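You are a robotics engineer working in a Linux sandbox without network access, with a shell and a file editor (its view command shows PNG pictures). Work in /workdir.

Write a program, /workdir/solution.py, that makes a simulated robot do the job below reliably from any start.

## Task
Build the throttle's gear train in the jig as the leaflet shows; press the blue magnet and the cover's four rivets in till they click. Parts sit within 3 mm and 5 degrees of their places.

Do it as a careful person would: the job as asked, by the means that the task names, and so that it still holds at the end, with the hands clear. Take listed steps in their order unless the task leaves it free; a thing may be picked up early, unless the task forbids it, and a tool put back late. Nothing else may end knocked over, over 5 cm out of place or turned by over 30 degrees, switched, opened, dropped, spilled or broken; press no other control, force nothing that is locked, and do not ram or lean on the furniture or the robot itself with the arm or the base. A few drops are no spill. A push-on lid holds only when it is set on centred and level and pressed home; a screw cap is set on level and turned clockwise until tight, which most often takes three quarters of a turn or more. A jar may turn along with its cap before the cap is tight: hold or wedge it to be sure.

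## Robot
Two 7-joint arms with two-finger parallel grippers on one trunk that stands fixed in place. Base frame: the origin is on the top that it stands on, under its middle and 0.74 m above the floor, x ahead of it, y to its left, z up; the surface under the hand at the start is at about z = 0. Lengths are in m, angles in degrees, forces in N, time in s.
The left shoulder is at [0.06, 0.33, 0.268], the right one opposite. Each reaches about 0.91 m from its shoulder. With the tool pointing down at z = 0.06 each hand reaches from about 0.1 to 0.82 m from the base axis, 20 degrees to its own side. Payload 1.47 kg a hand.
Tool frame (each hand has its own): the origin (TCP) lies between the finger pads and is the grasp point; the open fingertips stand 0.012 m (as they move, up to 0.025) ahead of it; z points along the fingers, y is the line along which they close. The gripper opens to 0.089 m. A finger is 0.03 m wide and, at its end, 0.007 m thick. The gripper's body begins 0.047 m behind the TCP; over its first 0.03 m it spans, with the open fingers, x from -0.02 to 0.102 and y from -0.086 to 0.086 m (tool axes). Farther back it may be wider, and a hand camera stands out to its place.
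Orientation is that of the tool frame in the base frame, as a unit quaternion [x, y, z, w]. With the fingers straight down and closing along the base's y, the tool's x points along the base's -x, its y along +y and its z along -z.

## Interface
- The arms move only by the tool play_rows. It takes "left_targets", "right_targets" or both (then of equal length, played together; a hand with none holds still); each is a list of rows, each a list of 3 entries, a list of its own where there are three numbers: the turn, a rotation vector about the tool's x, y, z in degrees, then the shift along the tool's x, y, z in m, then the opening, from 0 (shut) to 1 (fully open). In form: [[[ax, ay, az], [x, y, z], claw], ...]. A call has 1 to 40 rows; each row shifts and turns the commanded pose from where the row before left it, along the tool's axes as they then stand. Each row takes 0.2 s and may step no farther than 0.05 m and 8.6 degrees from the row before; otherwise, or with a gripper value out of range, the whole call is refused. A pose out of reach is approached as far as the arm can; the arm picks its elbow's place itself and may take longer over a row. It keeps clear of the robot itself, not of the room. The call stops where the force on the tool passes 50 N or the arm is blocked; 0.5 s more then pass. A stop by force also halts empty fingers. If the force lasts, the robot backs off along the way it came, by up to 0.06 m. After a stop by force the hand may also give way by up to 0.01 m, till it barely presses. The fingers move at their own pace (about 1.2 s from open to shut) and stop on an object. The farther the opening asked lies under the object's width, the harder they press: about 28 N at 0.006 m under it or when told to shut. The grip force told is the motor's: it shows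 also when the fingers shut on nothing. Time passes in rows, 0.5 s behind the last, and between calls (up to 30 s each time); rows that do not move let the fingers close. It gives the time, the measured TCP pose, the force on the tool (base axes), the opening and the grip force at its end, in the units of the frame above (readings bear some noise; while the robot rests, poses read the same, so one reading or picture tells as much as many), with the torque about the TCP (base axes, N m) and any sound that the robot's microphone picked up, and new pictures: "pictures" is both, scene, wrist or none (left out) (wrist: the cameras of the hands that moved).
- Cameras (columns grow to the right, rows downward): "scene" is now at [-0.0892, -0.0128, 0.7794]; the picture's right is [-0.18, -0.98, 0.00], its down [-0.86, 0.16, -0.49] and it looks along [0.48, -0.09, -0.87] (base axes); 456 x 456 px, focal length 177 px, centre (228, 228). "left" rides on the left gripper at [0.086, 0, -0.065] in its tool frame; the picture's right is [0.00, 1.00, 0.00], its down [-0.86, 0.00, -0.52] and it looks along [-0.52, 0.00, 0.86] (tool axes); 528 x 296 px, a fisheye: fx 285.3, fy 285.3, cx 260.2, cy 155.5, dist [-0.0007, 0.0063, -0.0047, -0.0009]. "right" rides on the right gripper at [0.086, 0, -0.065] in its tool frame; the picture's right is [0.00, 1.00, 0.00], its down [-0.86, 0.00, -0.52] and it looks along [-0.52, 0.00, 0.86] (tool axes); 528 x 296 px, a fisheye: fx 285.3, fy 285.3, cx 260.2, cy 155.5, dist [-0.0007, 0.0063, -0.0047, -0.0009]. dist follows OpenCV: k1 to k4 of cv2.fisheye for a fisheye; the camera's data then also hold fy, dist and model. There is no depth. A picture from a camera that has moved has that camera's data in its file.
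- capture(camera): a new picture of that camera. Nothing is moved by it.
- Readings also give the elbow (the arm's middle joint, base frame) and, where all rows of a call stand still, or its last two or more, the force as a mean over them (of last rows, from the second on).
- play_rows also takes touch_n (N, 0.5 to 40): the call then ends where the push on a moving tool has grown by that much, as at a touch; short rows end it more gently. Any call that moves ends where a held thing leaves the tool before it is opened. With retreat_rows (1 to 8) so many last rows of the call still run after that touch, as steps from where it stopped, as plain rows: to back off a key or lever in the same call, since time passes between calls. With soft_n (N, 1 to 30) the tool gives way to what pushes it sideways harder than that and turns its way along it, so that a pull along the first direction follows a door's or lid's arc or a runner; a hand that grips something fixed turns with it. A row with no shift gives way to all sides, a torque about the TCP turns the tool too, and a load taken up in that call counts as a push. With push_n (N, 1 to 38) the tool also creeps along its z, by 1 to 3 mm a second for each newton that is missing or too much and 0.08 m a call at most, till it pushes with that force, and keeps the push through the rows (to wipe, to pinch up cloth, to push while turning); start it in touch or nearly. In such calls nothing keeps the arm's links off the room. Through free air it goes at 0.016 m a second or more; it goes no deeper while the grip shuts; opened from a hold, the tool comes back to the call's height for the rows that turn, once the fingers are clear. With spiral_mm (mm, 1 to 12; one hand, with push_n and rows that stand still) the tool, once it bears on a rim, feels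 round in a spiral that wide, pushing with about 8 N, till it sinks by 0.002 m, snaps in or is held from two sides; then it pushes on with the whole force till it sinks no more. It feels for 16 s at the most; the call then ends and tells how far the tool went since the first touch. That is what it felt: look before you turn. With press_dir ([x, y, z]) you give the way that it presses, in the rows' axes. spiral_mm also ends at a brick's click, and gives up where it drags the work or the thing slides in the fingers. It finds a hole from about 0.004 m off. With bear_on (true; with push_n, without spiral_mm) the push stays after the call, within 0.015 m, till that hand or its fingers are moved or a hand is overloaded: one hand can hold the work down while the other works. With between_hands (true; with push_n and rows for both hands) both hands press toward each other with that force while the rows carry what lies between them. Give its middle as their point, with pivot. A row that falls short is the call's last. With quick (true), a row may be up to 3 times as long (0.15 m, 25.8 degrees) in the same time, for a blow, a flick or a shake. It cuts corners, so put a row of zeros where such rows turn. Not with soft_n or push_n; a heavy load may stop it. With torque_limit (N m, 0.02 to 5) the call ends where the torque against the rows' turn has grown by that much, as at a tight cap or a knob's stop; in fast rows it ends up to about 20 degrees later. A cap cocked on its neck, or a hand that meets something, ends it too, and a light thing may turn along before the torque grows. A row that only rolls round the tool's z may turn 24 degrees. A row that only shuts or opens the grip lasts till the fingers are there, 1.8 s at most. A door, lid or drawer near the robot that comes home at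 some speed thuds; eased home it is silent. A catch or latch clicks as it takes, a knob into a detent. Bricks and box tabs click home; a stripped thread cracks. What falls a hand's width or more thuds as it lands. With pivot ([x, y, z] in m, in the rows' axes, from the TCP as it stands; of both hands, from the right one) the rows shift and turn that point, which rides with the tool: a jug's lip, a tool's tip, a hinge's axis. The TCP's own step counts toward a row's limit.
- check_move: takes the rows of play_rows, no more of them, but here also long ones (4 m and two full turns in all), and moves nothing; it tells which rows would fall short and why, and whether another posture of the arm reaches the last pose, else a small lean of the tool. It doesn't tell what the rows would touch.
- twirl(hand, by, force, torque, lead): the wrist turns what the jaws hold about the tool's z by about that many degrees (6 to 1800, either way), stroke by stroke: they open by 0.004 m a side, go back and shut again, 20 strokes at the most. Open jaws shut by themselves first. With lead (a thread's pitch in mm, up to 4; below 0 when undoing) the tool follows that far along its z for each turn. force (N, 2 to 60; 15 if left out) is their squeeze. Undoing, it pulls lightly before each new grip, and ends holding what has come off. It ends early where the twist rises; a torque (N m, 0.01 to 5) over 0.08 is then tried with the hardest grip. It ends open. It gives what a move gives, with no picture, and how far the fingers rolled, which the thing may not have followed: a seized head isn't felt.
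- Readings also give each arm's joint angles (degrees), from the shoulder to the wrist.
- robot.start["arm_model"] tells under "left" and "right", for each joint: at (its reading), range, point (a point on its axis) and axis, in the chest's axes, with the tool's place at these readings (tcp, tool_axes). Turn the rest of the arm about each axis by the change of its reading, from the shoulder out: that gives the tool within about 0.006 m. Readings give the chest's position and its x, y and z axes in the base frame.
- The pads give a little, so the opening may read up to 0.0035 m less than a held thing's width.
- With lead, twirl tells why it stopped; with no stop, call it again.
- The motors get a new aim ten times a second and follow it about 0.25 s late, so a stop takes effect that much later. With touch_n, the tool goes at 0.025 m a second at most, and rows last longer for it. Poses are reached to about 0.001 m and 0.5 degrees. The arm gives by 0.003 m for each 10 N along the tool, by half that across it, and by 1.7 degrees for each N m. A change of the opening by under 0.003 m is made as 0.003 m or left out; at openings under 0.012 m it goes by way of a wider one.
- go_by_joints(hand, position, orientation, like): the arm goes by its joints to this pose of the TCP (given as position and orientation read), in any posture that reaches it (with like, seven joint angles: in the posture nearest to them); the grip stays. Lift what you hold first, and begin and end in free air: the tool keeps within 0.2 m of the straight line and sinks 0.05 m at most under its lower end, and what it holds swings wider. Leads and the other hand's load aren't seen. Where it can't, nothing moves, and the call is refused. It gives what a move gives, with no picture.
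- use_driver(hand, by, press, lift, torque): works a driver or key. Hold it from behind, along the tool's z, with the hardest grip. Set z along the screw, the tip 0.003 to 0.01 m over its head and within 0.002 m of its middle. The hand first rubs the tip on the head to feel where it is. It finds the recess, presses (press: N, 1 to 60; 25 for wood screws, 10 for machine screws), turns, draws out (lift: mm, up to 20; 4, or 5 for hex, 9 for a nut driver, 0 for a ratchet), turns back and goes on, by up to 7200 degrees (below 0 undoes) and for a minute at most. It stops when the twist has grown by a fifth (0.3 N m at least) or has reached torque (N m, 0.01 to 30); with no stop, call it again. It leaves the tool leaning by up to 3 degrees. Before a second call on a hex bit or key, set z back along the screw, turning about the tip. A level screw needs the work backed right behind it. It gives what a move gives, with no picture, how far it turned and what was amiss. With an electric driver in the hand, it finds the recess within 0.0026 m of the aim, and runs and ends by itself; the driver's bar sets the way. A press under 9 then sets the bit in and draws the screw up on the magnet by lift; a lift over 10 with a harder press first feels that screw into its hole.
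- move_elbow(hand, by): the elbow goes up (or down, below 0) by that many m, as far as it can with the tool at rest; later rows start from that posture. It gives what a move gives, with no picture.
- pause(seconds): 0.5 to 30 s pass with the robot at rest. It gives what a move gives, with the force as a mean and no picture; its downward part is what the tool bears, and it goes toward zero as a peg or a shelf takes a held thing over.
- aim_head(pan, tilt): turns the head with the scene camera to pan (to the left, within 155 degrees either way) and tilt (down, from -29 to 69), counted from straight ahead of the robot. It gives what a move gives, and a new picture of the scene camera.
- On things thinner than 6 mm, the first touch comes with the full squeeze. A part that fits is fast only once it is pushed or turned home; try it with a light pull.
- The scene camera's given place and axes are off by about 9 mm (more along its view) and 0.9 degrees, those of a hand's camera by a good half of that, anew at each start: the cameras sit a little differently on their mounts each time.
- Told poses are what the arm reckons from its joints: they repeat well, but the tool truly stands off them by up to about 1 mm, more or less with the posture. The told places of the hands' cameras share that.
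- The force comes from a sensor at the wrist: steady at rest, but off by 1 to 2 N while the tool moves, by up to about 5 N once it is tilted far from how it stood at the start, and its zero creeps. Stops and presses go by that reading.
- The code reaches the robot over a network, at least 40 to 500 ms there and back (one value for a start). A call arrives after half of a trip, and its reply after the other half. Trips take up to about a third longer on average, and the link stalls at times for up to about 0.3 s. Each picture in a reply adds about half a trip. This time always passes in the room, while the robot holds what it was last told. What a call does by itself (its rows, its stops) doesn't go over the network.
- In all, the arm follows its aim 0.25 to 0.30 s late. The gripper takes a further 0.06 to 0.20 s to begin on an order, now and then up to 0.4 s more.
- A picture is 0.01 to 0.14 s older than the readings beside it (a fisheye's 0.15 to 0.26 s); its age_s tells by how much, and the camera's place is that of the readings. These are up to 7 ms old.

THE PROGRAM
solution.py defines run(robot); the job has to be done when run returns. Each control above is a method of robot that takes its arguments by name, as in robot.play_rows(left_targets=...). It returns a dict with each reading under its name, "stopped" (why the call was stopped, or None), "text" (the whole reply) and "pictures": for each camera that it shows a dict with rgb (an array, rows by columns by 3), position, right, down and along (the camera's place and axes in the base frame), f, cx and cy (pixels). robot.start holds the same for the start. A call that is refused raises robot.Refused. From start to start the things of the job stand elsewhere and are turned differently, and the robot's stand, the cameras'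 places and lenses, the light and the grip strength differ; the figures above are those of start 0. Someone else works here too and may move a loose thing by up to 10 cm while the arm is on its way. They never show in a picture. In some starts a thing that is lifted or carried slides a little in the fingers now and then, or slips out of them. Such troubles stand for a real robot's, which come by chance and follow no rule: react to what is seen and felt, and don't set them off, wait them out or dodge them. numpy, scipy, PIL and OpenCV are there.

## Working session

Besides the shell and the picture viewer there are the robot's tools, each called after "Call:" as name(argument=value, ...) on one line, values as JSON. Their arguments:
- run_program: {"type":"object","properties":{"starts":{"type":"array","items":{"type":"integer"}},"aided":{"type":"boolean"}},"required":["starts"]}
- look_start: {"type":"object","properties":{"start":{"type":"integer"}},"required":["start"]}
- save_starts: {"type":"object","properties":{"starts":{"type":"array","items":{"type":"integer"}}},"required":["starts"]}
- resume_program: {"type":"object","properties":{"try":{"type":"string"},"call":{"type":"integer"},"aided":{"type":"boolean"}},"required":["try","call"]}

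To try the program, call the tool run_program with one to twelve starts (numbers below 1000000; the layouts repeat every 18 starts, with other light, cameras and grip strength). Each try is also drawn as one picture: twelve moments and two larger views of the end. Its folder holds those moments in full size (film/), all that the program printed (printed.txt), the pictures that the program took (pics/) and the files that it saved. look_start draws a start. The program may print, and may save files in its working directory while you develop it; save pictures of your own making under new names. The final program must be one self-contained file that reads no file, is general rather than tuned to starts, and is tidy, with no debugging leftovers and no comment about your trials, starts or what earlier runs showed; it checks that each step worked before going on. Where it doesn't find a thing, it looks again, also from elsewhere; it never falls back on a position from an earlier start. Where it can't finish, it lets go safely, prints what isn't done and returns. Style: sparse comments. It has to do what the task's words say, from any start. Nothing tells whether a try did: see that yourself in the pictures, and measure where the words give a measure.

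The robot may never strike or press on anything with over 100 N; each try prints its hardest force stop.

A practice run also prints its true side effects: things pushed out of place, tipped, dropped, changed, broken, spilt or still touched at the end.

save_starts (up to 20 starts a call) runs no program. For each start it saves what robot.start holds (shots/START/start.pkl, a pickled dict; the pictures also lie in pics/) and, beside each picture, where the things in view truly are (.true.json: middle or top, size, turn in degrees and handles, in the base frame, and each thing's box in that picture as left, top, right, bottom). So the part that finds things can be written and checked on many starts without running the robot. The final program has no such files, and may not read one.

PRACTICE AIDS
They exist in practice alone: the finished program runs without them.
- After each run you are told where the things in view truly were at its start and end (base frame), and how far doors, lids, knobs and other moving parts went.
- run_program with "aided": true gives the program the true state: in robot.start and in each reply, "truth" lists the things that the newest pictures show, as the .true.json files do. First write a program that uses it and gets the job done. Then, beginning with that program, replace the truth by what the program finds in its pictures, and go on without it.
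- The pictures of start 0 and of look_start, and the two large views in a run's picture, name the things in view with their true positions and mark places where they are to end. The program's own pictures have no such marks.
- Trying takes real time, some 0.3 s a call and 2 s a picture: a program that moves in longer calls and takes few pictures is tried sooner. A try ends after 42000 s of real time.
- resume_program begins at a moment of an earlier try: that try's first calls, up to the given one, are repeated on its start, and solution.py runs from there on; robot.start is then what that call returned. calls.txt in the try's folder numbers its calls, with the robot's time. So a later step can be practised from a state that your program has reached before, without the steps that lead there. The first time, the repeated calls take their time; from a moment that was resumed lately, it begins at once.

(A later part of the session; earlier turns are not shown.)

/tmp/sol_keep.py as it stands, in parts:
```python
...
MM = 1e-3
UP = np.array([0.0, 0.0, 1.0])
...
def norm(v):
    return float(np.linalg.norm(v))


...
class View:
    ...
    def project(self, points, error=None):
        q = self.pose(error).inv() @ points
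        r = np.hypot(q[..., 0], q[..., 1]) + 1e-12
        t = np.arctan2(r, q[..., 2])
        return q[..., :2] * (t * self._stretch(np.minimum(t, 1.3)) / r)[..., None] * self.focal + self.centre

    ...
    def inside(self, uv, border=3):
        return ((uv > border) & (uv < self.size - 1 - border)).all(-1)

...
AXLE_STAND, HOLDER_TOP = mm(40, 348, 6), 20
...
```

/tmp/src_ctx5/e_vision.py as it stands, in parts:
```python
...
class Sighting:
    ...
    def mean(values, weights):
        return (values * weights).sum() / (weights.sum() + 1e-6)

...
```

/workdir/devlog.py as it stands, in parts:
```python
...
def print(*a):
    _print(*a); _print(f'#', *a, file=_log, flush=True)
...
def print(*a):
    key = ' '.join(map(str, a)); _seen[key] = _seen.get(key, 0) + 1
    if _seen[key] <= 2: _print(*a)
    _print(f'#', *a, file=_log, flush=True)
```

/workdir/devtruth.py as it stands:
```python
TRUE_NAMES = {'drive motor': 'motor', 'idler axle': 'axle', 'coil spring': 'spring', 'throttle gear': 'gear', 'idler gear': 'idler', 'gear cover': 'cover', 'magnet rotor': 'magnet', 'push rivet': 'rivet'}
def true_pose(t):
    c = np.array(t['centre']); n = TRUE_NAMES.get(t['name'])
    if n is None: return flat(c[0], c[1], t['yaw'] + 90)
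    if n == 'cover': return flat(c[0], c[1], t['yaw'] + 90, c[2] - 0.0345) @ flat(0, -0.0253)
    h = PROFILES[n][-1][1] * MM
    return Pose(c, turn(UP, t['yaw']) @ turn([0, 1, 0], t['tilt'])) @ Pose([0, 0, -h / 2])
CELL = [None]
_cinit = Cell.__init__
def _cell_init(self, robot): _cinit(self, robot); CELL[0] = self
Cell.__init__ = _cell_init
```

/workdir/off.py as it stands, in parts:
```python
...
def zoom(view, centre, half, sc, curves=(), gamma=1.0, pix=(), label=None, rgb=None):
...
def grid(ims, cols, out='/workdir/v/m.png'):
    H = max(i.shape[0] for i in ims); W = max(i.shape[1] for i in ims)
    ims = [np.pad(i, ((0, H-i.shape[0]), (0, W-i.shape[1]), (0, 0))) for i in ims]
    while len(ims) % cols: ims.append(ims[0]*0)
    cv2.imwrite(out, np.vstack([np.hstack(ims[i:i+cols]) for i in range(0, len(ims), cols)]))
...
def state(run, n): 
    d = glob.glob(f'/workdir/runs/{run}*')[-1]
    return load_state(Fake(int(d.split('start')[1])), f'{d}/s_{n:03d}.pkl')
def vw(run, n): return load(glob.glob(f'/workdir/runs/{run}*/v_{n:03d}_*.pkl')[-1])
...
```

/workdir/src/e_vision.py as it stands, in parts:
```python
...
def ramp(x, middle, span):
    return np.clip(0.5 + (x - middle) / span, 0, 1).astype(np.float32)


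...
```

```bash
cd /workdir && python3 sm.py 053 | grep -v "# holes\|# level" | cut -c1-170 | head -120
```

```text
== 053_start1061
71 # relay motor left (29, 2) 3.3 48 [0.39 0.03 0.  ] 0
102 # held v_102_insert motor 0.63 0.91 [0.  0.  1.1] 0.75 TRUE [ 2.4  0.2 -0.8] tilt 0/0
108 # in TRUE [ 2.4  0.1 -0.4] tilt 1/1
130 # held v_130_insert axle 0.89 0.08 [ 0.   0.  -2.7] 0.73 TRUE [0.4 0.3 0.2] tilt 1/0
156 # aslant [45.  0.  0.]
190 # gear: the gear is not between the fingers
205 # gripped v_205_see_gripped gear 0.85 0.97 [-11.1  -0.   11.2] TRUE [-0.8  0.3  0.8] tilt 0/0
209 # held v_209_insert gear 0.67 0.93 [-3.7 -0.  -3.7] 0.13 TRUE [-0.9  0.6  1.4] tilt 0/0
339 # rivet: the rivet is not between the fingers
354 # gripped v_354_see_gripped rivet 0.93 0.69 [-0.8 -0.  -0.5] TRUE [-0.7  0.4 -0.4] tilt 81/76
358 # held v_358_insert rivet 0.57 0.69 [-0.1 -0.  -0.1] 0.01 TRUE [ 0.3  0.  -0.6] tilt 5/0
381 # relay rivet left (14, 7) 8.8 48 [ 0.35 -0.13  0.01] 90
389 # gripped v_389_see_gripped rivet 0.96 0.65 [0.8 0.  0.2] TRUE [ 2.3 -0.2  0.6] tilt 90/90
392 # held v_392_lay rivet 0.95 0.7 [-1.  -0.   3.9] 0.81 TRUE [1.1 0.  0.2] tilt 91/90
410 # OTHER POSTURE [ 38.  19.   0. 100.   6. 106.   7.] [ 12.  18.  38. 132.  35.  25. -92.]
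410 # rivet: stopped (left hand): the held thing left the tool
450 # relay rivet left (14, 6) 6.5 48 [ 0.47 -0.14  0.01] 90
457 # gripped v_457_see_gripped rivet 0.95 0.62 [-0.3  0.   0. ] TRUE [ 2.6  0.1 -0.1] tilt 90/90
468 # inspect rivet 0.97 err [ 0.4  2.7 -0. ] tilt 90/90 yaw -61/30.0
518 # relay rivet left (6, 6) 16.0 48 [ 0.49 -0.14  0.01] 90
528 # gripped v_528_see_gripped rivet 0.98 0.13 [ 2.3 -0.   0. ] TRUE [ 0.5  0.7 -0.5] tilt 89/90
529 # rivet: the rivet is not between the fingers
538 # relay rivet right (6, 10) 19.6 48 [ 0.29 -0.19  0.01] 90
542 # rivet: no free way for the arm
548 # relay rivet right (6, 10) 21.9 48 [ 0.29 -0.19  0.01] 90
561 # aslant [-45.   0.   0.]
617 # The gear train is built; the magnet and all four rivets clicked.
   end 619
== 053_start1063
88 # hover motor 0.56 1.0 [-0.54  0.09  0.  ] err [-1.1  0.2  0. ] tilt 0/0 yaw -2/37.0 True
92 # aslant [-45.   0.   0.]
126 # axle: the axle is not between the fingers
130 # racked 0.75 -0.11 err [-1.6 -8.2  6. ] tilt 0/90 yaw 0/-6.0
135 # racked 0.21 0.59 err [  1.4 -10.7   6. ] tilt 0/90 yaw 0/-6.0
140 # axle: the axle is not between the fingers
144 # racked 0.18 -0.19 err [  6.4 -11.7   6. ] tilt 0/90 yaw 0/-6.0
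149 # racked 0.16 -0.12 err [  1.7 -12.4   6. ] tilt 0/90 yaw 0/-6.0
154 # axle: the axle is not between the fingers
158 # racked 0.86 -0.56 err [-1.6 -8.9  6. ] tilt 0/90 yaw 0/-6.0
164 # racked 0.98 -1.27 err [-0.6 -9.7  6. ] tilt 0/90 yaw 0/-6.0
164 # axle: the axle is no longer in its holder
166 # racked 0.89 -0.39 err [-0.6 -9.7  6. ] tilt 0/90 yaw 0/-6.0
171 # racked 0.96 -1.04 err [-1.3 -8.9  6. ] tilt 0/90 yaw 0/-6.0
171 # axle: the axle is no longer in its holder
173 # racked 0.85 -0.45 err [-1.6 -8.9  6. ] tilt 0/90 yaw 0/-6.0
175 # racked 0.97 -0.31 err [-1.6 -8.7  6. ] tilt 0/90 yaw 0/-6.0
180 # axle: the axle is not between the fingers
184 # racked 0.84 -0.49 err [-1.1 -8.4  6. ] tilt 0/90 yaw 0/-6.0
189 # racked 1.01 -1.44 err [ -0.6 -10.9   6. ] tilt 0/90 yaw 0/-6.0
189 # axle: the axle is no longer in its holder
191 # racked 0.94 -1.0 err [-0.3 -9.4  6. ] tilt 0/90 yaw 0/-6.0
201 # faint axle 0.59 err [-301.8 -133.2  -20. ] tilt 90/90 yaw 120/-6.0
201 # closer axle 0.64 err [-338.5 -134.7  -20. ] tilt 90/90 yaw 0/-6.0
212 # inspect axle 0.43 at [ -4.1 129.9   3. ] tilt 90
215 # racked 0.93 -0.62 err [-1.3 -9.4  6. ] tilt 0/90 yaw 0/-6.0
217 # racked 1.04 -0.51 err [-0.6 -9.7  6. ] tilt 0/90 yaw 0/-6.0
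221 # axle: the axle is not between the fingers
225 # racked 1.0 -0.44 err [-0.6 -9.4  6. ] tilt 0/90 yaw 0/-6.0
230 # racked 0.87 -1.11 err [-1.6 -9.2  6. ] tilt 0/90 yaw 0/-6.0
230 # axle: the axle is no longer in its holder
232 # racked 0.75 0.07 err [-1.6 -8.2  6. ] tilt 0/90 yaw 0/-6.0
234 # racked 0.8 -0.26 err [-1.1 -8.7  6. ] tilt 0/90 yaw 0/-6.0
237 # axle: the axle is not between the fingers
241 # racked 0.71 0.13 err [-1.8 -7.9  6. ] tilt 0/90 yaw 0/-6.0
247 # racked 0.32 -0.59 err [  1.9 -12.7   6. ] tilt 0/90 yaw 0/-6.0
251 # axle: the axle is not between the fingers
256 # racked 0.33 -0.11 err [  7.4 -10.2   6. ] tilt 0/90 yaw 0/-6.0
259 # racked 0.28 -0.11 err [  3.2 -15.2   6. ] tilt 0/90 yaw 0/-6.0
263 # axle: the axle is not between the fingers
267 # racked 0.26 0.76 err [ -0.1 -19.4   6. ] tilt 0/90 yaw 0/-6.0
272 # racked 0.14 0.28 err [ -5.1 -18.7   6. ] tilt 0/90 yaw 0/-6.0
275 # axle: the axle is not between the fingers
279 # racked 0.87 -0.65 err [-1.3 -8.4  6. ] tilt 0/90 yaw 0/-6.0
282 # racked 0.83 -0.33 err [-1.1 -8.4  6. ] tilt 0/90 yaw 0/-6.0
287 # axle: the axle is not between the fingers
291 # racked 0.91 -0.47 err [-1.3 -8.7  6. ] tilt 0/90 yaw 0/-6.0
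297 # racked 1.08 -1.35 err [-0.3 -9.7  6. ] tilt 0/90 yaw 0/-6.0
297 # axle: the axle is no longer in its holder
299 # racked 0.98 -0.5 err [-0.3 -9.9  6. ] tilt 0/90 yaw 0/-6.0
301 # racked 0.98 -0.55 err [-0.6 -9.4  6. ] tilt 0/90 yaw 0/-6.0
304 # axle: the axle is not between the fingers
308 # racked 0.98 -0.69 err [-0.1 -9.7  6. ] tilt 0/90 yaw 0/-6.0
313 # racked 0.92 -1.15 err [-1.6 -9.4  6. ] tilt 0/90 yaw 0/-6.0
313 # axle: the axle is no longer in its holder
315 # racked 0.75 -0.07 err [-1.3 -8.7  6. ] tilt 0/90 yaw 0/-6.0
317 # racked 0.82 -0.54 err [-1.1 -8.9  6. ] tilt 0/90 yaw 0/-6.0
320 # axle: the axle is not between the fingers
324 # racked 0.81 -0.12 err [-1.6 -8.7  6. ] tilt 0/90 yaw 0/-6.0
330 # racked 0.21 -0.24 err [  3.4 -13.4   6. ] tilt 0/90 yaw 0/-6.0
335 # axle: the axle is not between the fingers
340 # racked 0.2 0.2 err [ 4.4 -6.4  6. ] tilt 0/90 yaw 0/-6.0
344 # racked 1.1 -0.18 err [ -0.6 -10.2   6. ] tilt 0/90 yaw 0/-6.0
349 # axle: the axle is not between the fingers
349 # Stopped, as the axle could not be fitted. Not fitted: axle, spring, gear, magnet, idler, cover, rivet, rivet, rivet, rivet.
   end 354
== 053_start1064
223 # hover idler 0.99 1.0 [ 1.41  1.52 -0.  ] err [ 0.7  2.9 -0.5] tilt 0/0 yaw -3/-134.0 True
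227 # gripped v_227_see_gripped idler 0.95 0.53 [ 1.1 -0.   0. ] TRUE [ 3.   0.6 -0.5] tilt 0/0
231 # held v_231_insert idler 0.87 0.3 [0. 0. 2.] 0.74 TRUE [2.4 1.  0.1] tilt 0/0
239 # in TRUE [ 2.7 -0.1 -2.6] tilt 4/1
329 # relay rivet right (26, 6) 13.2 48 [ 0.41 -0.13  0.01] 90
434 # relay rivet left (14, 3) 11.3 48 [0.2  0.18 0.01] 90
443 # aslant [45.  0.  0.]
449 # held v_449_lay rivet 0.87 0.74 [-9.7  0.   9.6] 1.0 TRUE [1.5 0.5 0.3] tilt 90/90
492 # The gear train is built; the magnet and all four rivets clicked.
   end 494
== 053_start1071
     (x2)
131 # held v_131_insert spring 0.9 0.83 [0.2 0.  0.8] 0.56 TRUE [-0.5 -2.5  0.1] tilt 0/0
153 # hover gear 0.98 1.0 [-1.24 -0.41  0.  ] err [-1.7 -2.6  0. ] tilt 0/0 yaw -2/74.0 True
157 # gripped v_157_see_gripped gear 0.97 0.68 [-0.7  0.   0. ] TRUE [-3.1 -0.3  0. ] tilt 0/0
161 # held v_161_insert gear 0.94 0.66 [-0.  -0.   0.2] 0.72 TRUE [-2.5  0.4  0.3] tilt 0/0
286 # rivet: the rivet is not between the fingers
294 # relay rivet left (14, 6) 6.7 48 [0.47 0.11 0.01] 90
350 # relay rivet right (14, 6) 7.1 48 [0.23 0.12 0.01] 90
485 # The gear train is built; the magnet and all four rivets clicked.
   end 487
```

```bash
cd /workdir && awk '/STATE .* axle/{f=1} f' runs/053_start1063/log.txt | cut -c1-190 | head -110
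```

```text
# STATE 114 axle
115 t273.2 c93 r371 r swing_to<follow<travel<look_at   p [347.9, 246.6, 100.2] F [-0.1, 0.2, 0.2] w 0.0 g 22.4 J[ 35  50  44  77 -36  67 -98] 
116 t273.2 c93 r372 r look<look<look_at<inspect   p [347.9, 246.6, 100.2] F [-0.1, 0.2, 0.2] w 0.0 g None  taken
# racked 0.53 -0.35 err [ 0.7  0.3 -0. ] tilt 0/0 yaw 0/-90.0
# plan left (6, 0) 1.1 [ 0.  0. 49.] 18 [0. 0. 1.]
117 t276.9 c94 r378 l grip<take<fetch<fit_part 1  p [195.0, 563.8, 348.3] F [0.9, 0.6, 0.1] w 18.0 g 0.2  
118 t279.0 c94 r379 r swing_to<follow<park<travel   p [540.1, -322.7, 271.9] F [0.2, 0.1, 0.4] w 0.0 g 22.3 J[ -8   5  17 104 -17  78 -49] 
119 t281.1 c94 r381 r swing_to<follow<park<travel   p [194.8, -563.6, 348.4] F [0.2, 0.0, 0.2] w 0.0 g 22.3 J[-58 -40  -1 132  -1  89   1] 
120 t283.5 c94 r384 l swing_to<follow<travel<take   p [350.9, 244.9, 99.5] F [1.1, 0.5, 0.0] w 18.0 g 0.0 J[ 15 -20   2 160   1  40  46] 
121 t283.5 c94 r385 l look<look<take<fetch   p [350.9, 244.9, 99.5] F [1.1, 0.5, 0.0] w 18.0 g None  taken
# racked 0.37 -0.35 err [-1.3  0.8 -0. ] tilt 0/0 yaw 0/-90.0
122 t284.8 c94 r386 l line<settle<take<fetch 1  p [348.8, 245.8, 90.3] F [1.0, 0.5, 0.7] w 18.0 g 0.0  
123 t287.3 c94 r389 l line<take<fetch<fit_part 9 {'touch_n': 6} p [348.5, 245.8, 54.9] F [0.9, 0.8, 0.0] w 18.0 g 0.1  
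124 t288.9 c94 r391 l grip<take<fetch<fit_part 1  p [348.8, 245.5, 55.0] F [2.0, -0.9, 0.1] w 6.0 g 26.8  
125 t288.9 c94 r392 l look<look<see_gripped<take   p [348.8, 245.5, 55.0] F [2.0, -0.9, 0.1] w 6.0 g None  taken
# gripped v_125_see_gripped axle 0.0 0.01 [ 1. -0. -0.] TRUE [0.7 0.9 0. ] tilt 1/0
126 t291.9 c94 r396 l line<lift<take<fetch 9 {'touch_n': 10} p [348.7, 245.7, 100.0] F [1.1, 0.4, -0.4] w 0.0 g 23.4  stopped in row 9 (left hand): the held thing left the tool; the commande
# axle: the axle is not between the fingers
127 t293.3 c94 r397 l grip<recover<fit_part<run 1  p [348.8, 245.6, 100.1] F [1.2, 0.4, -0.2] w 12.0 g 0.0  
128 t296.0 c94 r400 l line<lift<recover<fit_part 9 {'touch_n': 10} p [348.6, 245.6, 145.4] F [1.3, 0.4, 0.3] w 12.0 g 0.1  
# STATE 128 axle
129 t297.7 c95 r402 l swing_to<follow<travel<look_at   p [351.0, 247.0, 101.3] F [1.2, 0.3, 0.6] w 12.0 g 0.0 J[ 14 -20   2 160   1  40  45] 
130 t297.7 c95 r403 l look<look<look_at<inspect   p [351.0, 247.0, 101.3] F [1.2, 0.3, 0.6] w 12.0 g None  taken
# racked 0.75 -0.11 err [-1.6 -8.2  6. ] tilt 0/90 yaw 0/-6.0
# plan right (6, 0) 1.4 [ 0.  0. 49.] 18 [0. 0. 1.]
131 t300.9 c97 r407 r grip<take<fetch<fit_part 1  p [195.3, -563.7, 348.2] F [-0.1, 0.1, 0.2] w 18.0 g 0.0  
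132 t303.3 c97 r409 l swing_to<follow<park<travel   p [194.2, 563.5, 348.9] F [0.7, -0.1, 0.3] w 12.0 g 0.2 J[-58 -41  -1 132  -1  89   1] 
133 t306.0 c97 r410 r swing_to<follow<travel<take   p [539.7, -322.6, 271.5] F [0.1, 0.1, 0.0] w 18.0 g 0.1 J[-13   5  23 104 -19  78 -41] 
134 t307.9 c97 r411 r swing_to<follow<travel<take   p [344.7, 245.4, 99.9] F [-0.7, 0.3, 0.4] w 18.0 g 0.0 J[ 33  51  46  78 -37  67 -82] 
135 t307.9 c97 r412 r look<look<take<fetch   p [344.7, 245.4, 99.9] F [-0.7, 0.3, 0.4] w 18.0 g None  taken
# racked 0.21 0.59 err [  1.4 -10.7   6. ] tilt 0/90 yaw 0/-6.0
136 t310.0 c97 r414 r line<settle<take<fetch 1  p [350.9, 244.4, 90.6] F [0.1, 0.0, 0.2] w 18.0 g 0.1  
137 t312.5 c97 r415 r line<take<fetch<fit_part 9 {'touch_n': 6} p [350.5, 244.7, 54.3] F [0.2, 0.1, 0.6] w 18.0 g 0.0  
138 t313.4 c97 r416 r line<settle<take<fetch 1  p [350.2, 244.6, 55.8] F [0.0, 0.2, 0.1] w 18.0 g 0.0  
139 t314.4 c97 r417 r line<settle<take<fetch 1  p [350.4, 243.6, 54.7] F [0.1, 0.0, 0.4] w 18.0 g 0.0  
140 t315.7 c97 r418 r grip<take<fetch<fit_part 1  p [350.4, 243.6, 54.7] F [0.4, 0.2, 0.4] w 0.0 g 22.8  
# axle: the axle is not between the fingers
141 t317.0 c97 r419 r grip<recover<fit_part<run 1  p [350.4, 243.6, 54.6] F [0.1, 0.2, 0.4] w 12.0 g 0.1  
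142 t319.7 c97 r421 r line<lift<recover<fit_part 9 {'touch_n': 10} p [350.3, 243.8, 99.9] F [0.0, 0.1, 0.3] w 12.0 g 0.0  
# STATE 142 axle
143 t321.5 c97 r423 r swing_to<follow<travel<look_at   p [348.0, 246.3, 100.8] F [0.3, 0.3, 0.1] w 12.0 g 0.1 J[ 34  50  44  77 -36  66 -98] 
144 t321.5 c97 r424 r look<look<look_at<inspect   p [348.0, 246.3, 100.8] F [0.3, 0.3, 0.1] w 12.0 g None  taken
# racked 0.18 -0.19 err [  6.4 -11.7   6. ] tilt 0/90 yaw 0/-6.0
# plan left (6, 1) 2.3 [ 6.5  0.  51.5] 18 [0. 0. 1.]
145 t325.4 c100 r430 l grip<take<fetch<fit_part 1  p [194.6, 563.7, 348.8] F [1.4, 0.2, 0.8] w 18.0 g 0.1  
146 t327.5 c100 r431 r swing_to<follow<park<travel   p [540.0, -323.2, 272.0] F [0.2, 0.3, -0.2] w 12.0 g 0.1 J[ -8   5  16 105 -17  77 -50] 
147 t329.4 c100 r432 r swing_to<follow<park<travel   p [194.6, -563.1, 348.3] F [0.4, 0.2, 0.0] w 12.0 g 0.0 J[-58 -41  -1 132  -1  89   1] 
148 t331.9 c100 r435 l swing_to<follow<travel<take   p [348.5, 243.2, 102.8] F [1.1, 0.4, 0.5] w 18.0 g 0.1 J[ 13  -9   1 148   5  56  11] 
149 t331.9 c100 r436 l look<look<take<fetch   p [348.5, 243.2, 102.8] F [1.1, 0.4, 0.5] w 18.0 g None  taken
# racked 0.16 -0.12 err [  1.7 -12.4   6. ] tilt 0/90 yaw 0/-6.0
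150 t333.2 c100 r437 l line<settle<take<fetch 1  p [344.0, 243.0, 93.3] F [1.1, 0.2, 0.7] w 18.0 g 0.0  
151 t335.7 c100 r439 l line<take<fetch<fit_part 9 {'touch_n': 6} p [343.8, 243.1, 57.3] F [1.2, 0.4, 0.9] w 18.0 g 0.0  
152 t336.7 c100 r440 l line<settle<take<fetch 1  p [344.8, 241.9, 57.4] F [0.9, 0.5, 0.7] w 18.0 g 0.1  
153 t337.7 c100 r441 l line<settle<take<fetch 1  p [343.8, 243.0, 57.0] F [0.9, 0.2, 0.9] w 18.0 g 0.0  
154 t339.0 c100 r443 l grip<take<fetch<fit_part 1  p [343.8, 243.0, 57.0] F [1.1, 0.2, 0.8] w 0.0 g 23.1  
# axle: the axle is not between the fingers
155 t340.3 c100 r443 l grip<recover<fit_part<run 1  p [343.8, 243.0, 57.0] F [1.0, 0.2, 0.8] w 12.0 g 0.1  
156 t343.0 c100 r446 l line<lift<recover<fit_part 9 {'touch_n': 10} p [344.0, 242.9, 102.0] F [0.9, 0.3, 0.6] w 12.0 g 0.2  
# STATE 156 axle
157 t344.7 c100 r448 l swing_to<follow<travel<look_at   p [351.3, 246.0, 101.4] F [1.2, 0.2, 0.5] w 12.0 g 0.0 J[ 15 -20   1 161   1  40  16] 
158 t344.7 c100 r449 l look<look<look_at<inspect   p [351.3, 246.0, 101.4] F [1.2, 0.2, 0.5] w 12.0 g None  taken
# racked 0.86 -0.56 err [-1.6 -8.9  6. ] tilt 0/90 yaw 0/-6.0
# plan right (6, 1) 2.7 [ 6.5  0.  51.5] 18 [0. 0. 1.]
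159 t348.4 c103 r454 r grip<take<fetch<fit_part 1  p [195.3, -563.5, 347.9] F [0.2, 0.5, 0.3] w 18.0 g 0.1  
160 t350.9 c103 r456 l swing_to<follow<park<travel   p [194.7, 564.0, 348.9] F [1.4, 0.2, 0.4] w 12.0 g 0.0 J[-58 -41  -2 132  -1  89   1] 
161 t354.3 c103 r459 r swing_to<follow<travel<take   p [535.9, -302.3, 310.6] F [0.1, 0.4, 0.2] w 18.0 g 0.0 J[ -4   1   4 102   7  79  35] 
162 t357.2 c103 r461 r swing_to<follow<travel<take   p [342.5, 246.8, 127.6] F [0.0, 0.2, 0.4] w 18.0 g 0.0 J[58 43  1 72 14 70 69] 
163 t358.9 c103 r462 r swing_to<follow<travel<take   p [341.0, 247.8, 102.5] F [0.1, 0.2, 0.3] w 18.0 g 0.0 J[59 45  1 73 15 67 68] 
164 t358.9 c103 r463 r look<look<take<fetch   p [341.0, 247.8, 102.5] F [0.1, 0.2, 0.3] w 18.0 g None  taken
# racked 0.98 -1.27 err [-0.6 -9.7  6. ] tilt 0/90 yaw 0/-6.0
# axle: the axle is no longer in its holder
# STATE 164 axle
165 t361.8 c104 r465 r swing_to<follow<travel<look_at   p [350.6, 245.4, 101.1] F [0.0, 0.0, 0.2] w 18.0 g 0.1 J[ 35  50  43  77 -35  67 111] 
166 t361.8 c104 r466 r look<look<look_at<inspect   p [350.6, 245.4, 101.1] F [0.0, 0.0, 0.2] w 18.0 g None  taken
# racked 0.89 -0.39 err [-0.6 -9.7  6. ] tilt 0/90 yaw 0/-6.0
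# plan left (6, 2) 3.0 [-0.3  0.  52. ] 18 [0. 0. 1.]
167 t367.4 c108 r475 l grip<take<fetch<fit_part 1  p [195.1, 563.9, 348.7] F [1.3, 0.1, 0.3] w 18.0 g 0.1  
168 t370.4 c108 r476 r swing_to<follow<park<travel   p [540.6, -322.3, 272.9] F [0.1, 0.2, 0.3] w 18.0 g 0.1 J[-11   5  20 104 -17  78  56] 
169 t373.1 c108 r478 r swing_to<follow<park<travel   p [196.2, -564.2, 348.1] F [0.2, 0.3, 0.3] w 18.0 g 0.1 J[-58 -40  -1 132  -1  89   1] 
170 t375.5 c108 r480 l swing_to<follow<travel<take   p [348.3, 244.6, 103.2] F [0.9, 0.5, 0.7] w 18.0 g 0.0 J[  6   3   6 135   6  71   9] 
171 t375.5 c108 r481 l look<look<take<fetch   p [348.3, 244.6, 103.2] F [0.9, 0.5, 0.7] w 18.0 g None  taken
# racked 0.96 -1.04 err [-1.3 -8.9  6. ] tilt 0/90 yaw 0/-6.0
# axle: the axle is no longer in its holder
# STATE 171 axle
172 t378.1 c109 r484 l swing_to<follow<travel<look_at   p [351.3, 246.3, 101.4] F [1.0, 0.2, 0.2] w 18.0 g 0.1 J[ 14 -20   2 160   1  40  15] 
173 t378.1 c109 r484 l look<look<look_at<inspect   p [351.3, 246.3, 101.4] F [1.0, 0.2, 0.2] w 18.0 g None  taken
# racked 0.85 -0.45 err [-1.6 -8.9  6. ] tilt 0/90 yaw 0/-6.0
# plan left (6, 0) 2.7 [ 0.  0. 49.] 18 [0. 0. 1.]
174 t383.6 c113 r492 l swing_to<follow<travel<take   p [347.9, 245.8, 99.9] F [1.5, 0.0, 0.3] w 18.0 g 0.0 J[ 17 -21   0 161   0  40  17] 
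175 t383.6 c113 r493 l look<look<take<fetch   p [347.9, 245.8, 99.9] F [1.5, 0.0, 0.3] w 18.0 g None  taken
# racked 0.97 -0.31 err [-1.6 -8.7  6. ] tilt 0/90 yaw 0/-6.0
176 t384.8 c113 r494 l line<settle<take<fetch 1  p [346.8, 246.0, 90.3] F [1.1, 0.0, 0.5] w 18.0 g 0.1  
177 t387.4 c113 r497 l line<take<fetch<fit_part 9 {'touch_n': 6} p [346.9, 246.2, 55.3] F [1.3, 0.2, 0.6] w 18.0 g 0.1  
178 t388.4 c113 r498 l line<settle<take<fetch 1  p [348.0, 245.9, 54.2] F [1.2, 0.1, 0.5] w 18.0 g 0.0  
179 t389.4 c113 r499 l line<settle<take<fetch 1  p [347.2, 247.3, 55.3] F [1.2, 0.0, 0.6] w 18.0 g 0.1  
180 t390.7 c113 r500 l grip<take<fetch<fit_part 1  p [347.2, 247.2, 55.3] F [1.2, 0.0, 0.5] w 0.0 g 22.4  
# axle: the axle is not between the fingers
181 t392.1 c113 r501 l grip<recover<fit_part<run 1  p [347.1, 247.2, 55.2] F [1.2, 0.0, 0.6] w 12.0 g 0.1  
182 t394.8 c113 r502 l line<lift<recover<fit_part 9 {'touch_n': 10} p [347.4, 246.9, 100.5] F [1.1, -0.3, 0.3] w 12.0 g 0.0  
# STATE 182 axle
183 t396.4 c114 r505 l swing_to<follow<travel<look_at   p [350.8, 246.2, 100.6] F [1.2, -0.1, 0.5] w 12.0 g 0.1 J[ 16 -20   0 160   0  40  16] 
184 t396.4 c114 r505 l look<look<look_at<inspect   p [350.8, 246.2, 100.6] F [1.2, -0.1, 0.5] w 12.0 g None  taken
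# racked 0.84 -0.49 err [-1.1 -8.4  6. ] tilt 0/90 yaw 0/-6.0
# plan right (6, 2) 3.3 [-0.3  0.  52. ] 18 [0. 0. 1.]
185 t402.5 c117 r514 l swing_to<follow<park<travel   p [194.5, 563.5, 348.9] F [1.1, 0.2, 0.6] w 12.0 g 0.1 J[-58 -41  -1 132  -1  89   1] 
186 t405.9 c118 r519 r swing_to<follow<travel<take   p [538.1, -297.9, 328.5] F [0.2, 0.2, 0.6] w 18.0 g 0.1 J[-9  5  6 95 13 87 32] 
187 t408.7 c118 r522 r swing_to<follow<travel<take   p [348.5, 246.0, 157.8] F [0.2, 0.2, 0.4] w 18.0 g 0.1 J[52 49  2 59 27 85 63] 
188 t409.8 c118 r523 r swing_to<follow<travel<take   p [349.1, 246.5, 104.2] F [0.1, 0.2, 0.6] w 18.0 g 0.0 J[52 52  2 62 27 79 60] 
189 t409.8 c118 r523 r look<look<take<fetch   p [349.1, 246.5, 104.2] F [0.1, 0.2, 0.6] w 18.0 g None  taken
# racked 1.01 -1.44 err [ -0.6 -10.9   6. ] tilt 0/90 yaw 0/-6.0
```

```bash
cd /workdir && cat > t76.py <<'E'
from off import *
run='053_start1063'; cell=state(run,128); st=cell.jig@AXLE_STAND
ims=[]
for k in (116,121,130,135,144,149,158,164,166,171,175,184):
    v=vw(run,k); ims.append(cv2.resize(zoom(v,st+UP*0.02,70,2.5,label=v.name),(330,330)))
grid(ims,4)
E
python3 t76.py
```

```text
(no output)
```

View /workdir/v/m.png

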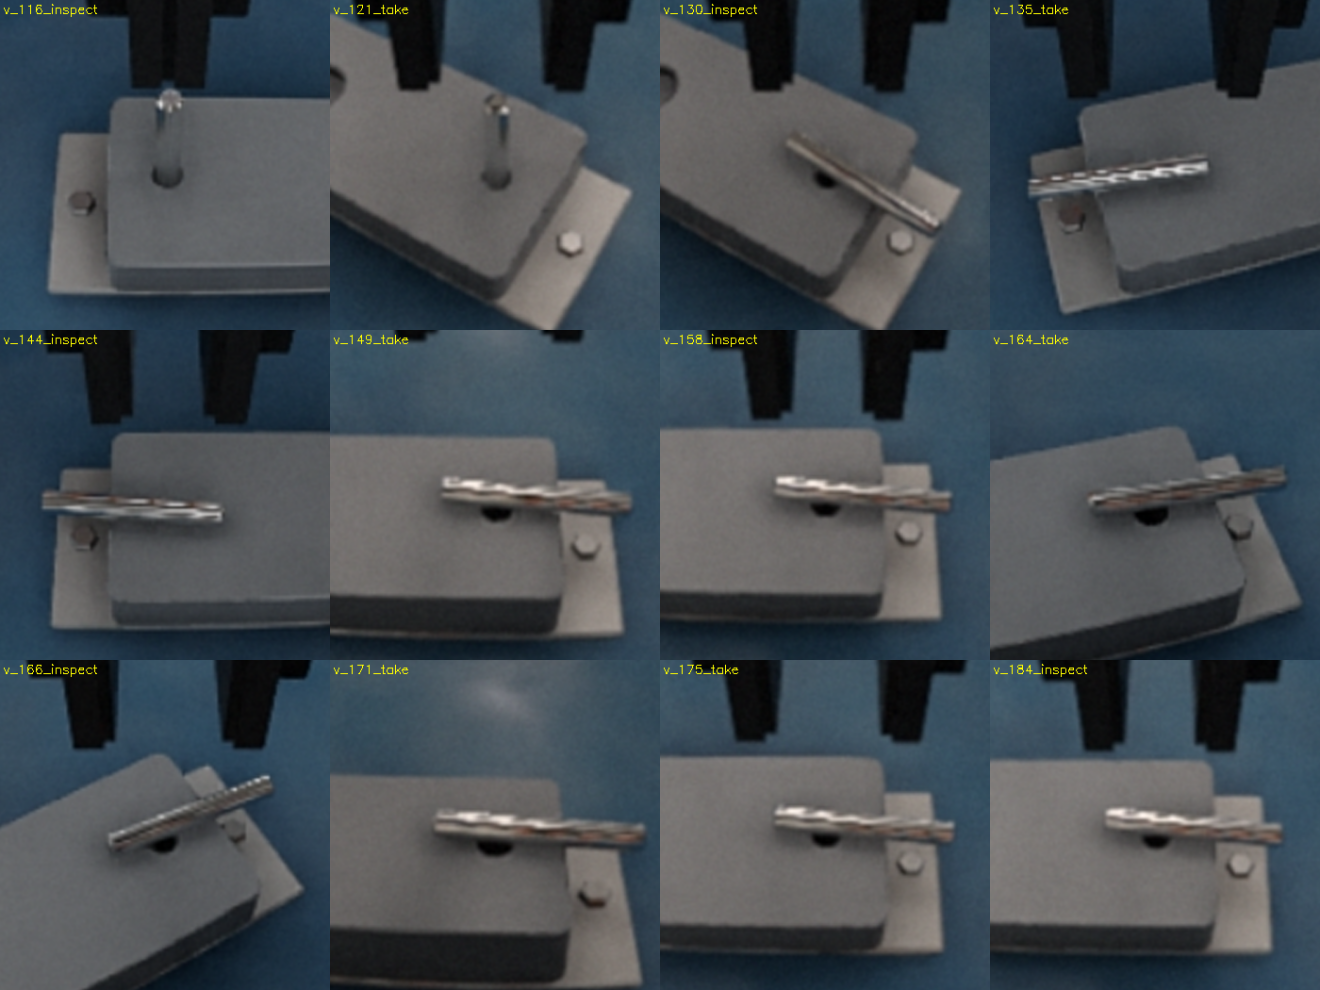

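```bash
cd /workdir && sed -n '/^class View/,/^class /p' src/a_core.py | head -90; grep -n "'grey'" src/*.py | cut -c1-170
```

```text
class View:
    """A picture; the error of the camera's mount is shared with the arm and refined there."""

    def __init__(self, picture, mount, tool=None, width=None):
        self.rgb = picture['rgb']
        self.focal = np.array([picture['f'], picture.get('fy', picture['f'])])
        self.centre = np.array([picture['cx'], picture['cy']])
        self.dist = picture.get('dist')
        axes = np.array([picture['right'], picture['down'], picture['along']]).T
        self.told = Pose(picture['position'], Rot.from_matrix(axes).as_matrix())
        self.mount, self.tool, self.width = mount, tool, width
        self.shades = None
        self.size = np.array(self.rgb.shape[1::-1])
        self.grey = self.rgb.mean(2, dtype=np.float32)
        self.light = np.log(self.grey + 10)

    def pose(self, error=None):
        e = self.mount if error is None else error
        return self.told @ Pose(e[:3], Rot.from_rotvec(e[3:]).as_matrix())

    @property
    def eye(self):
        return self.told @ self.mount[:3]

    def _stretch(self, t):
        if self.dist is None:
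            return np.tan(t) / t
        k, t2 = self.dist, t * t
        return 1 + t2 * (k[0] + t2 * (k[1] + t2 * (k[2] + t2 * k[3])))

    def project(self, points, error=None):
        q = self.pose(error).inv() @ points
        r = np.hypot(q[..., 0], q[..., 1]) + 1e-12
        t = np.arctan2(r, q[..., 2])
        return q[..., :2] * (t * self._stretch(np.minimum(t, 1.3)) / r)[..., None] * self.focal + self.centre

    def rays(self, uv):
        xy = (np.asarray(uv, float) - self.centre) / self.focal
        td = np.linalg.norm(xy, axis=-1, keepdims=True) + 1e-12
        t = td
        for _ in range(4):
            t = td / self._stretch(t)
        return np.concatenate([np.sin(t) * xy / td, np.cos(t)], -1) @ self.pose().R.T

    def on_level(self, uv, z):
        d = self.rays(uv)
        return self.eye + d * (z - self.eye[2]) / np.minimum(d[..., 2:], -1e-3)

    def inside(self, uv, border=3):
        return ((uv > border) & (uv < self.size - 1 - border)).all(-1)

    def sample(self, image, points):
        uv = self.project(points).astype(np.float32)
        return cv2.remap(image, uv[..., 0], uv[..., 1], cv2.INTER_LINEAR)

    def edges(self, image, uv, normal, reach):
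        """Where the image rises most steeply along each normal, and how steeply."""
        s = np.arange(-reach - 0.75, reach + 0.76, 0.25)
        q = (uv[:, None] + s[:, None] * normal[:, None])
        v = ndi.map_coordinates(ndi.spline_filter(image, output=np.float32), [q[..., 1], q[..., 0]],
                                prefilter=False, mode='nearest')
        g = v[:, 4:] - v[:, :-4]
        i, k = g[:, 1:-1].argmax(1) + 1, np.arange(len(uv))
        a, b, c = g[k, i - 1], g[k, i], g[k, i + 1]
        off = s[i + 2] + 0.25 * np.clip(0.5 * (a - c) / np.minimum(a - 2 * b + c, -1e-9), -1, 1)
        return uv + off[:, None] * normal, b * ((b >= a) & (b >= c) & self.inside(uv))

    def normals(self, points, along, outward):
        uv = self.project(points)
        t = self.project(points + 1e-4 * along) - uv
        n = unit(np.stack([t[:, 1], -t[:, 0]], -1))
        return uv, n * np.sign(((self.project(points + 1e-4 * outward) - uv) * n).sum(1))[:, None]


def plane_grid(pose, half_x, half_y, step):
    x, y = np.meshgrid(np.arange(-half_x, half_x + step / 2, step),
                       np.arange(-half_y, half_y + step / 2, step), indexing='ij')
    return pose @ np.stack([x, y, 0 * x], -1)


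# ---------------------------------------------------------------- the arm

FULL_OPEN = 0.0888
CAMERA = Pose([0.086, 0, -0.065], [[0, -0.857, -0.516], [1, 0, 0], [0, -0.516, 0.857]])


def tip_reach(width):
    """How far the fingertips stand ahead of the TCP at this opening."""
    return MM * float(np.interp(width / MM, [0, 8, 18, 27, 40, 53, 71, 89],
                                [24.4, 25.0, 25.2, 25.0, 24.2, 22.6, 18.5, 12.3]))
src/d_parts.py:5:    'motor': [(0, 2, 14.5, 'grey'), (2, 7, 14.5, 'black'), (7, 50, 14.5, 'grey'), (50, 64, 5.5, 'brass')],
src/d_parts.py:6:    'axle': [(0, 46, 3, 'grey')],
src/d_parts.py:19:PLAIN = ('white', 'ivory', 'grey', 'black')
src/d_parts.py:105:            out.append((np.vstack(rims), colour, {'grey': 0.35, 'ivory': 0.75}.get(colour, 1)))
src/e_vision.py:27:            'grey': neutral * ramp(g, 40, 24),
src/e_vision.py:37:    if colour not in ('grey', 'ivory'):
src/e_vision.py:253:    shown = part.colours != ['grey'] or max(Sighting(cell, view, part, best).share for view in views) > 0.4
src/f_survey.py:7:SIGNS = {'motor': ('brass', 58, 110), 'axle': ('grey', 3, 200), 'spring': ('brass', 6, 350),
```

```bash
cd /workdir && cat > t77.py <<'E'
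from off import *
run='053_start1063'; cell=state(run,128); st=cell.jig@AXLE_STAND
def streaks(v,away):
    w=6*MM/away*v.focal[0]
    g=cv2.GaussianBlur(v.rgb,(0,0),0.6)
    bg=cv2.medianBlur(g,2*int(1.5*w)+1).astype(np.float32)
    d=np.abs(g-bg).mean(2)/(bg.mean(2)+15)
    k=np.ones((2*int(w/4)+1,)*2)
    return cv2.morphologyEx(ramp(d,0.13,0.12),cv2.MORPH_CLOSE,k)
ims=[]
ks=sorted(int(f.split('/v_')[1][:3]) for f in glob.glob(f'runs/{run}/v_*seek*'))
far=[k for k in ks if k>190 and vw(run,k).inside(vw(run,k).project(st),30)]; print(far)
for k in [116,130,135,144,149,164,166,171]+far[:4]:
    v=vw(run,k); away=norm(v.eye-st); h=int(0.05/away*v.focal[0])
    c,r=v.project(st+UP*0.02).astype(int)
    ims.append(cv2.resize(zoom(v,st+UP*0.02,h,2.5,label=v.name),(220,220)))
    m=np.pad(streaks(v,away),h)[r:r+2*h,c:c+2*h]; ims.append(cv2.resize((np.dstack([m]*3)*255).astype(np.uint8),(220,220),interpolation=cv2.INTER_NEAREST))
grid(ims,6)
E
python3 t77.py
```

```text
[193, 195, 199]
```

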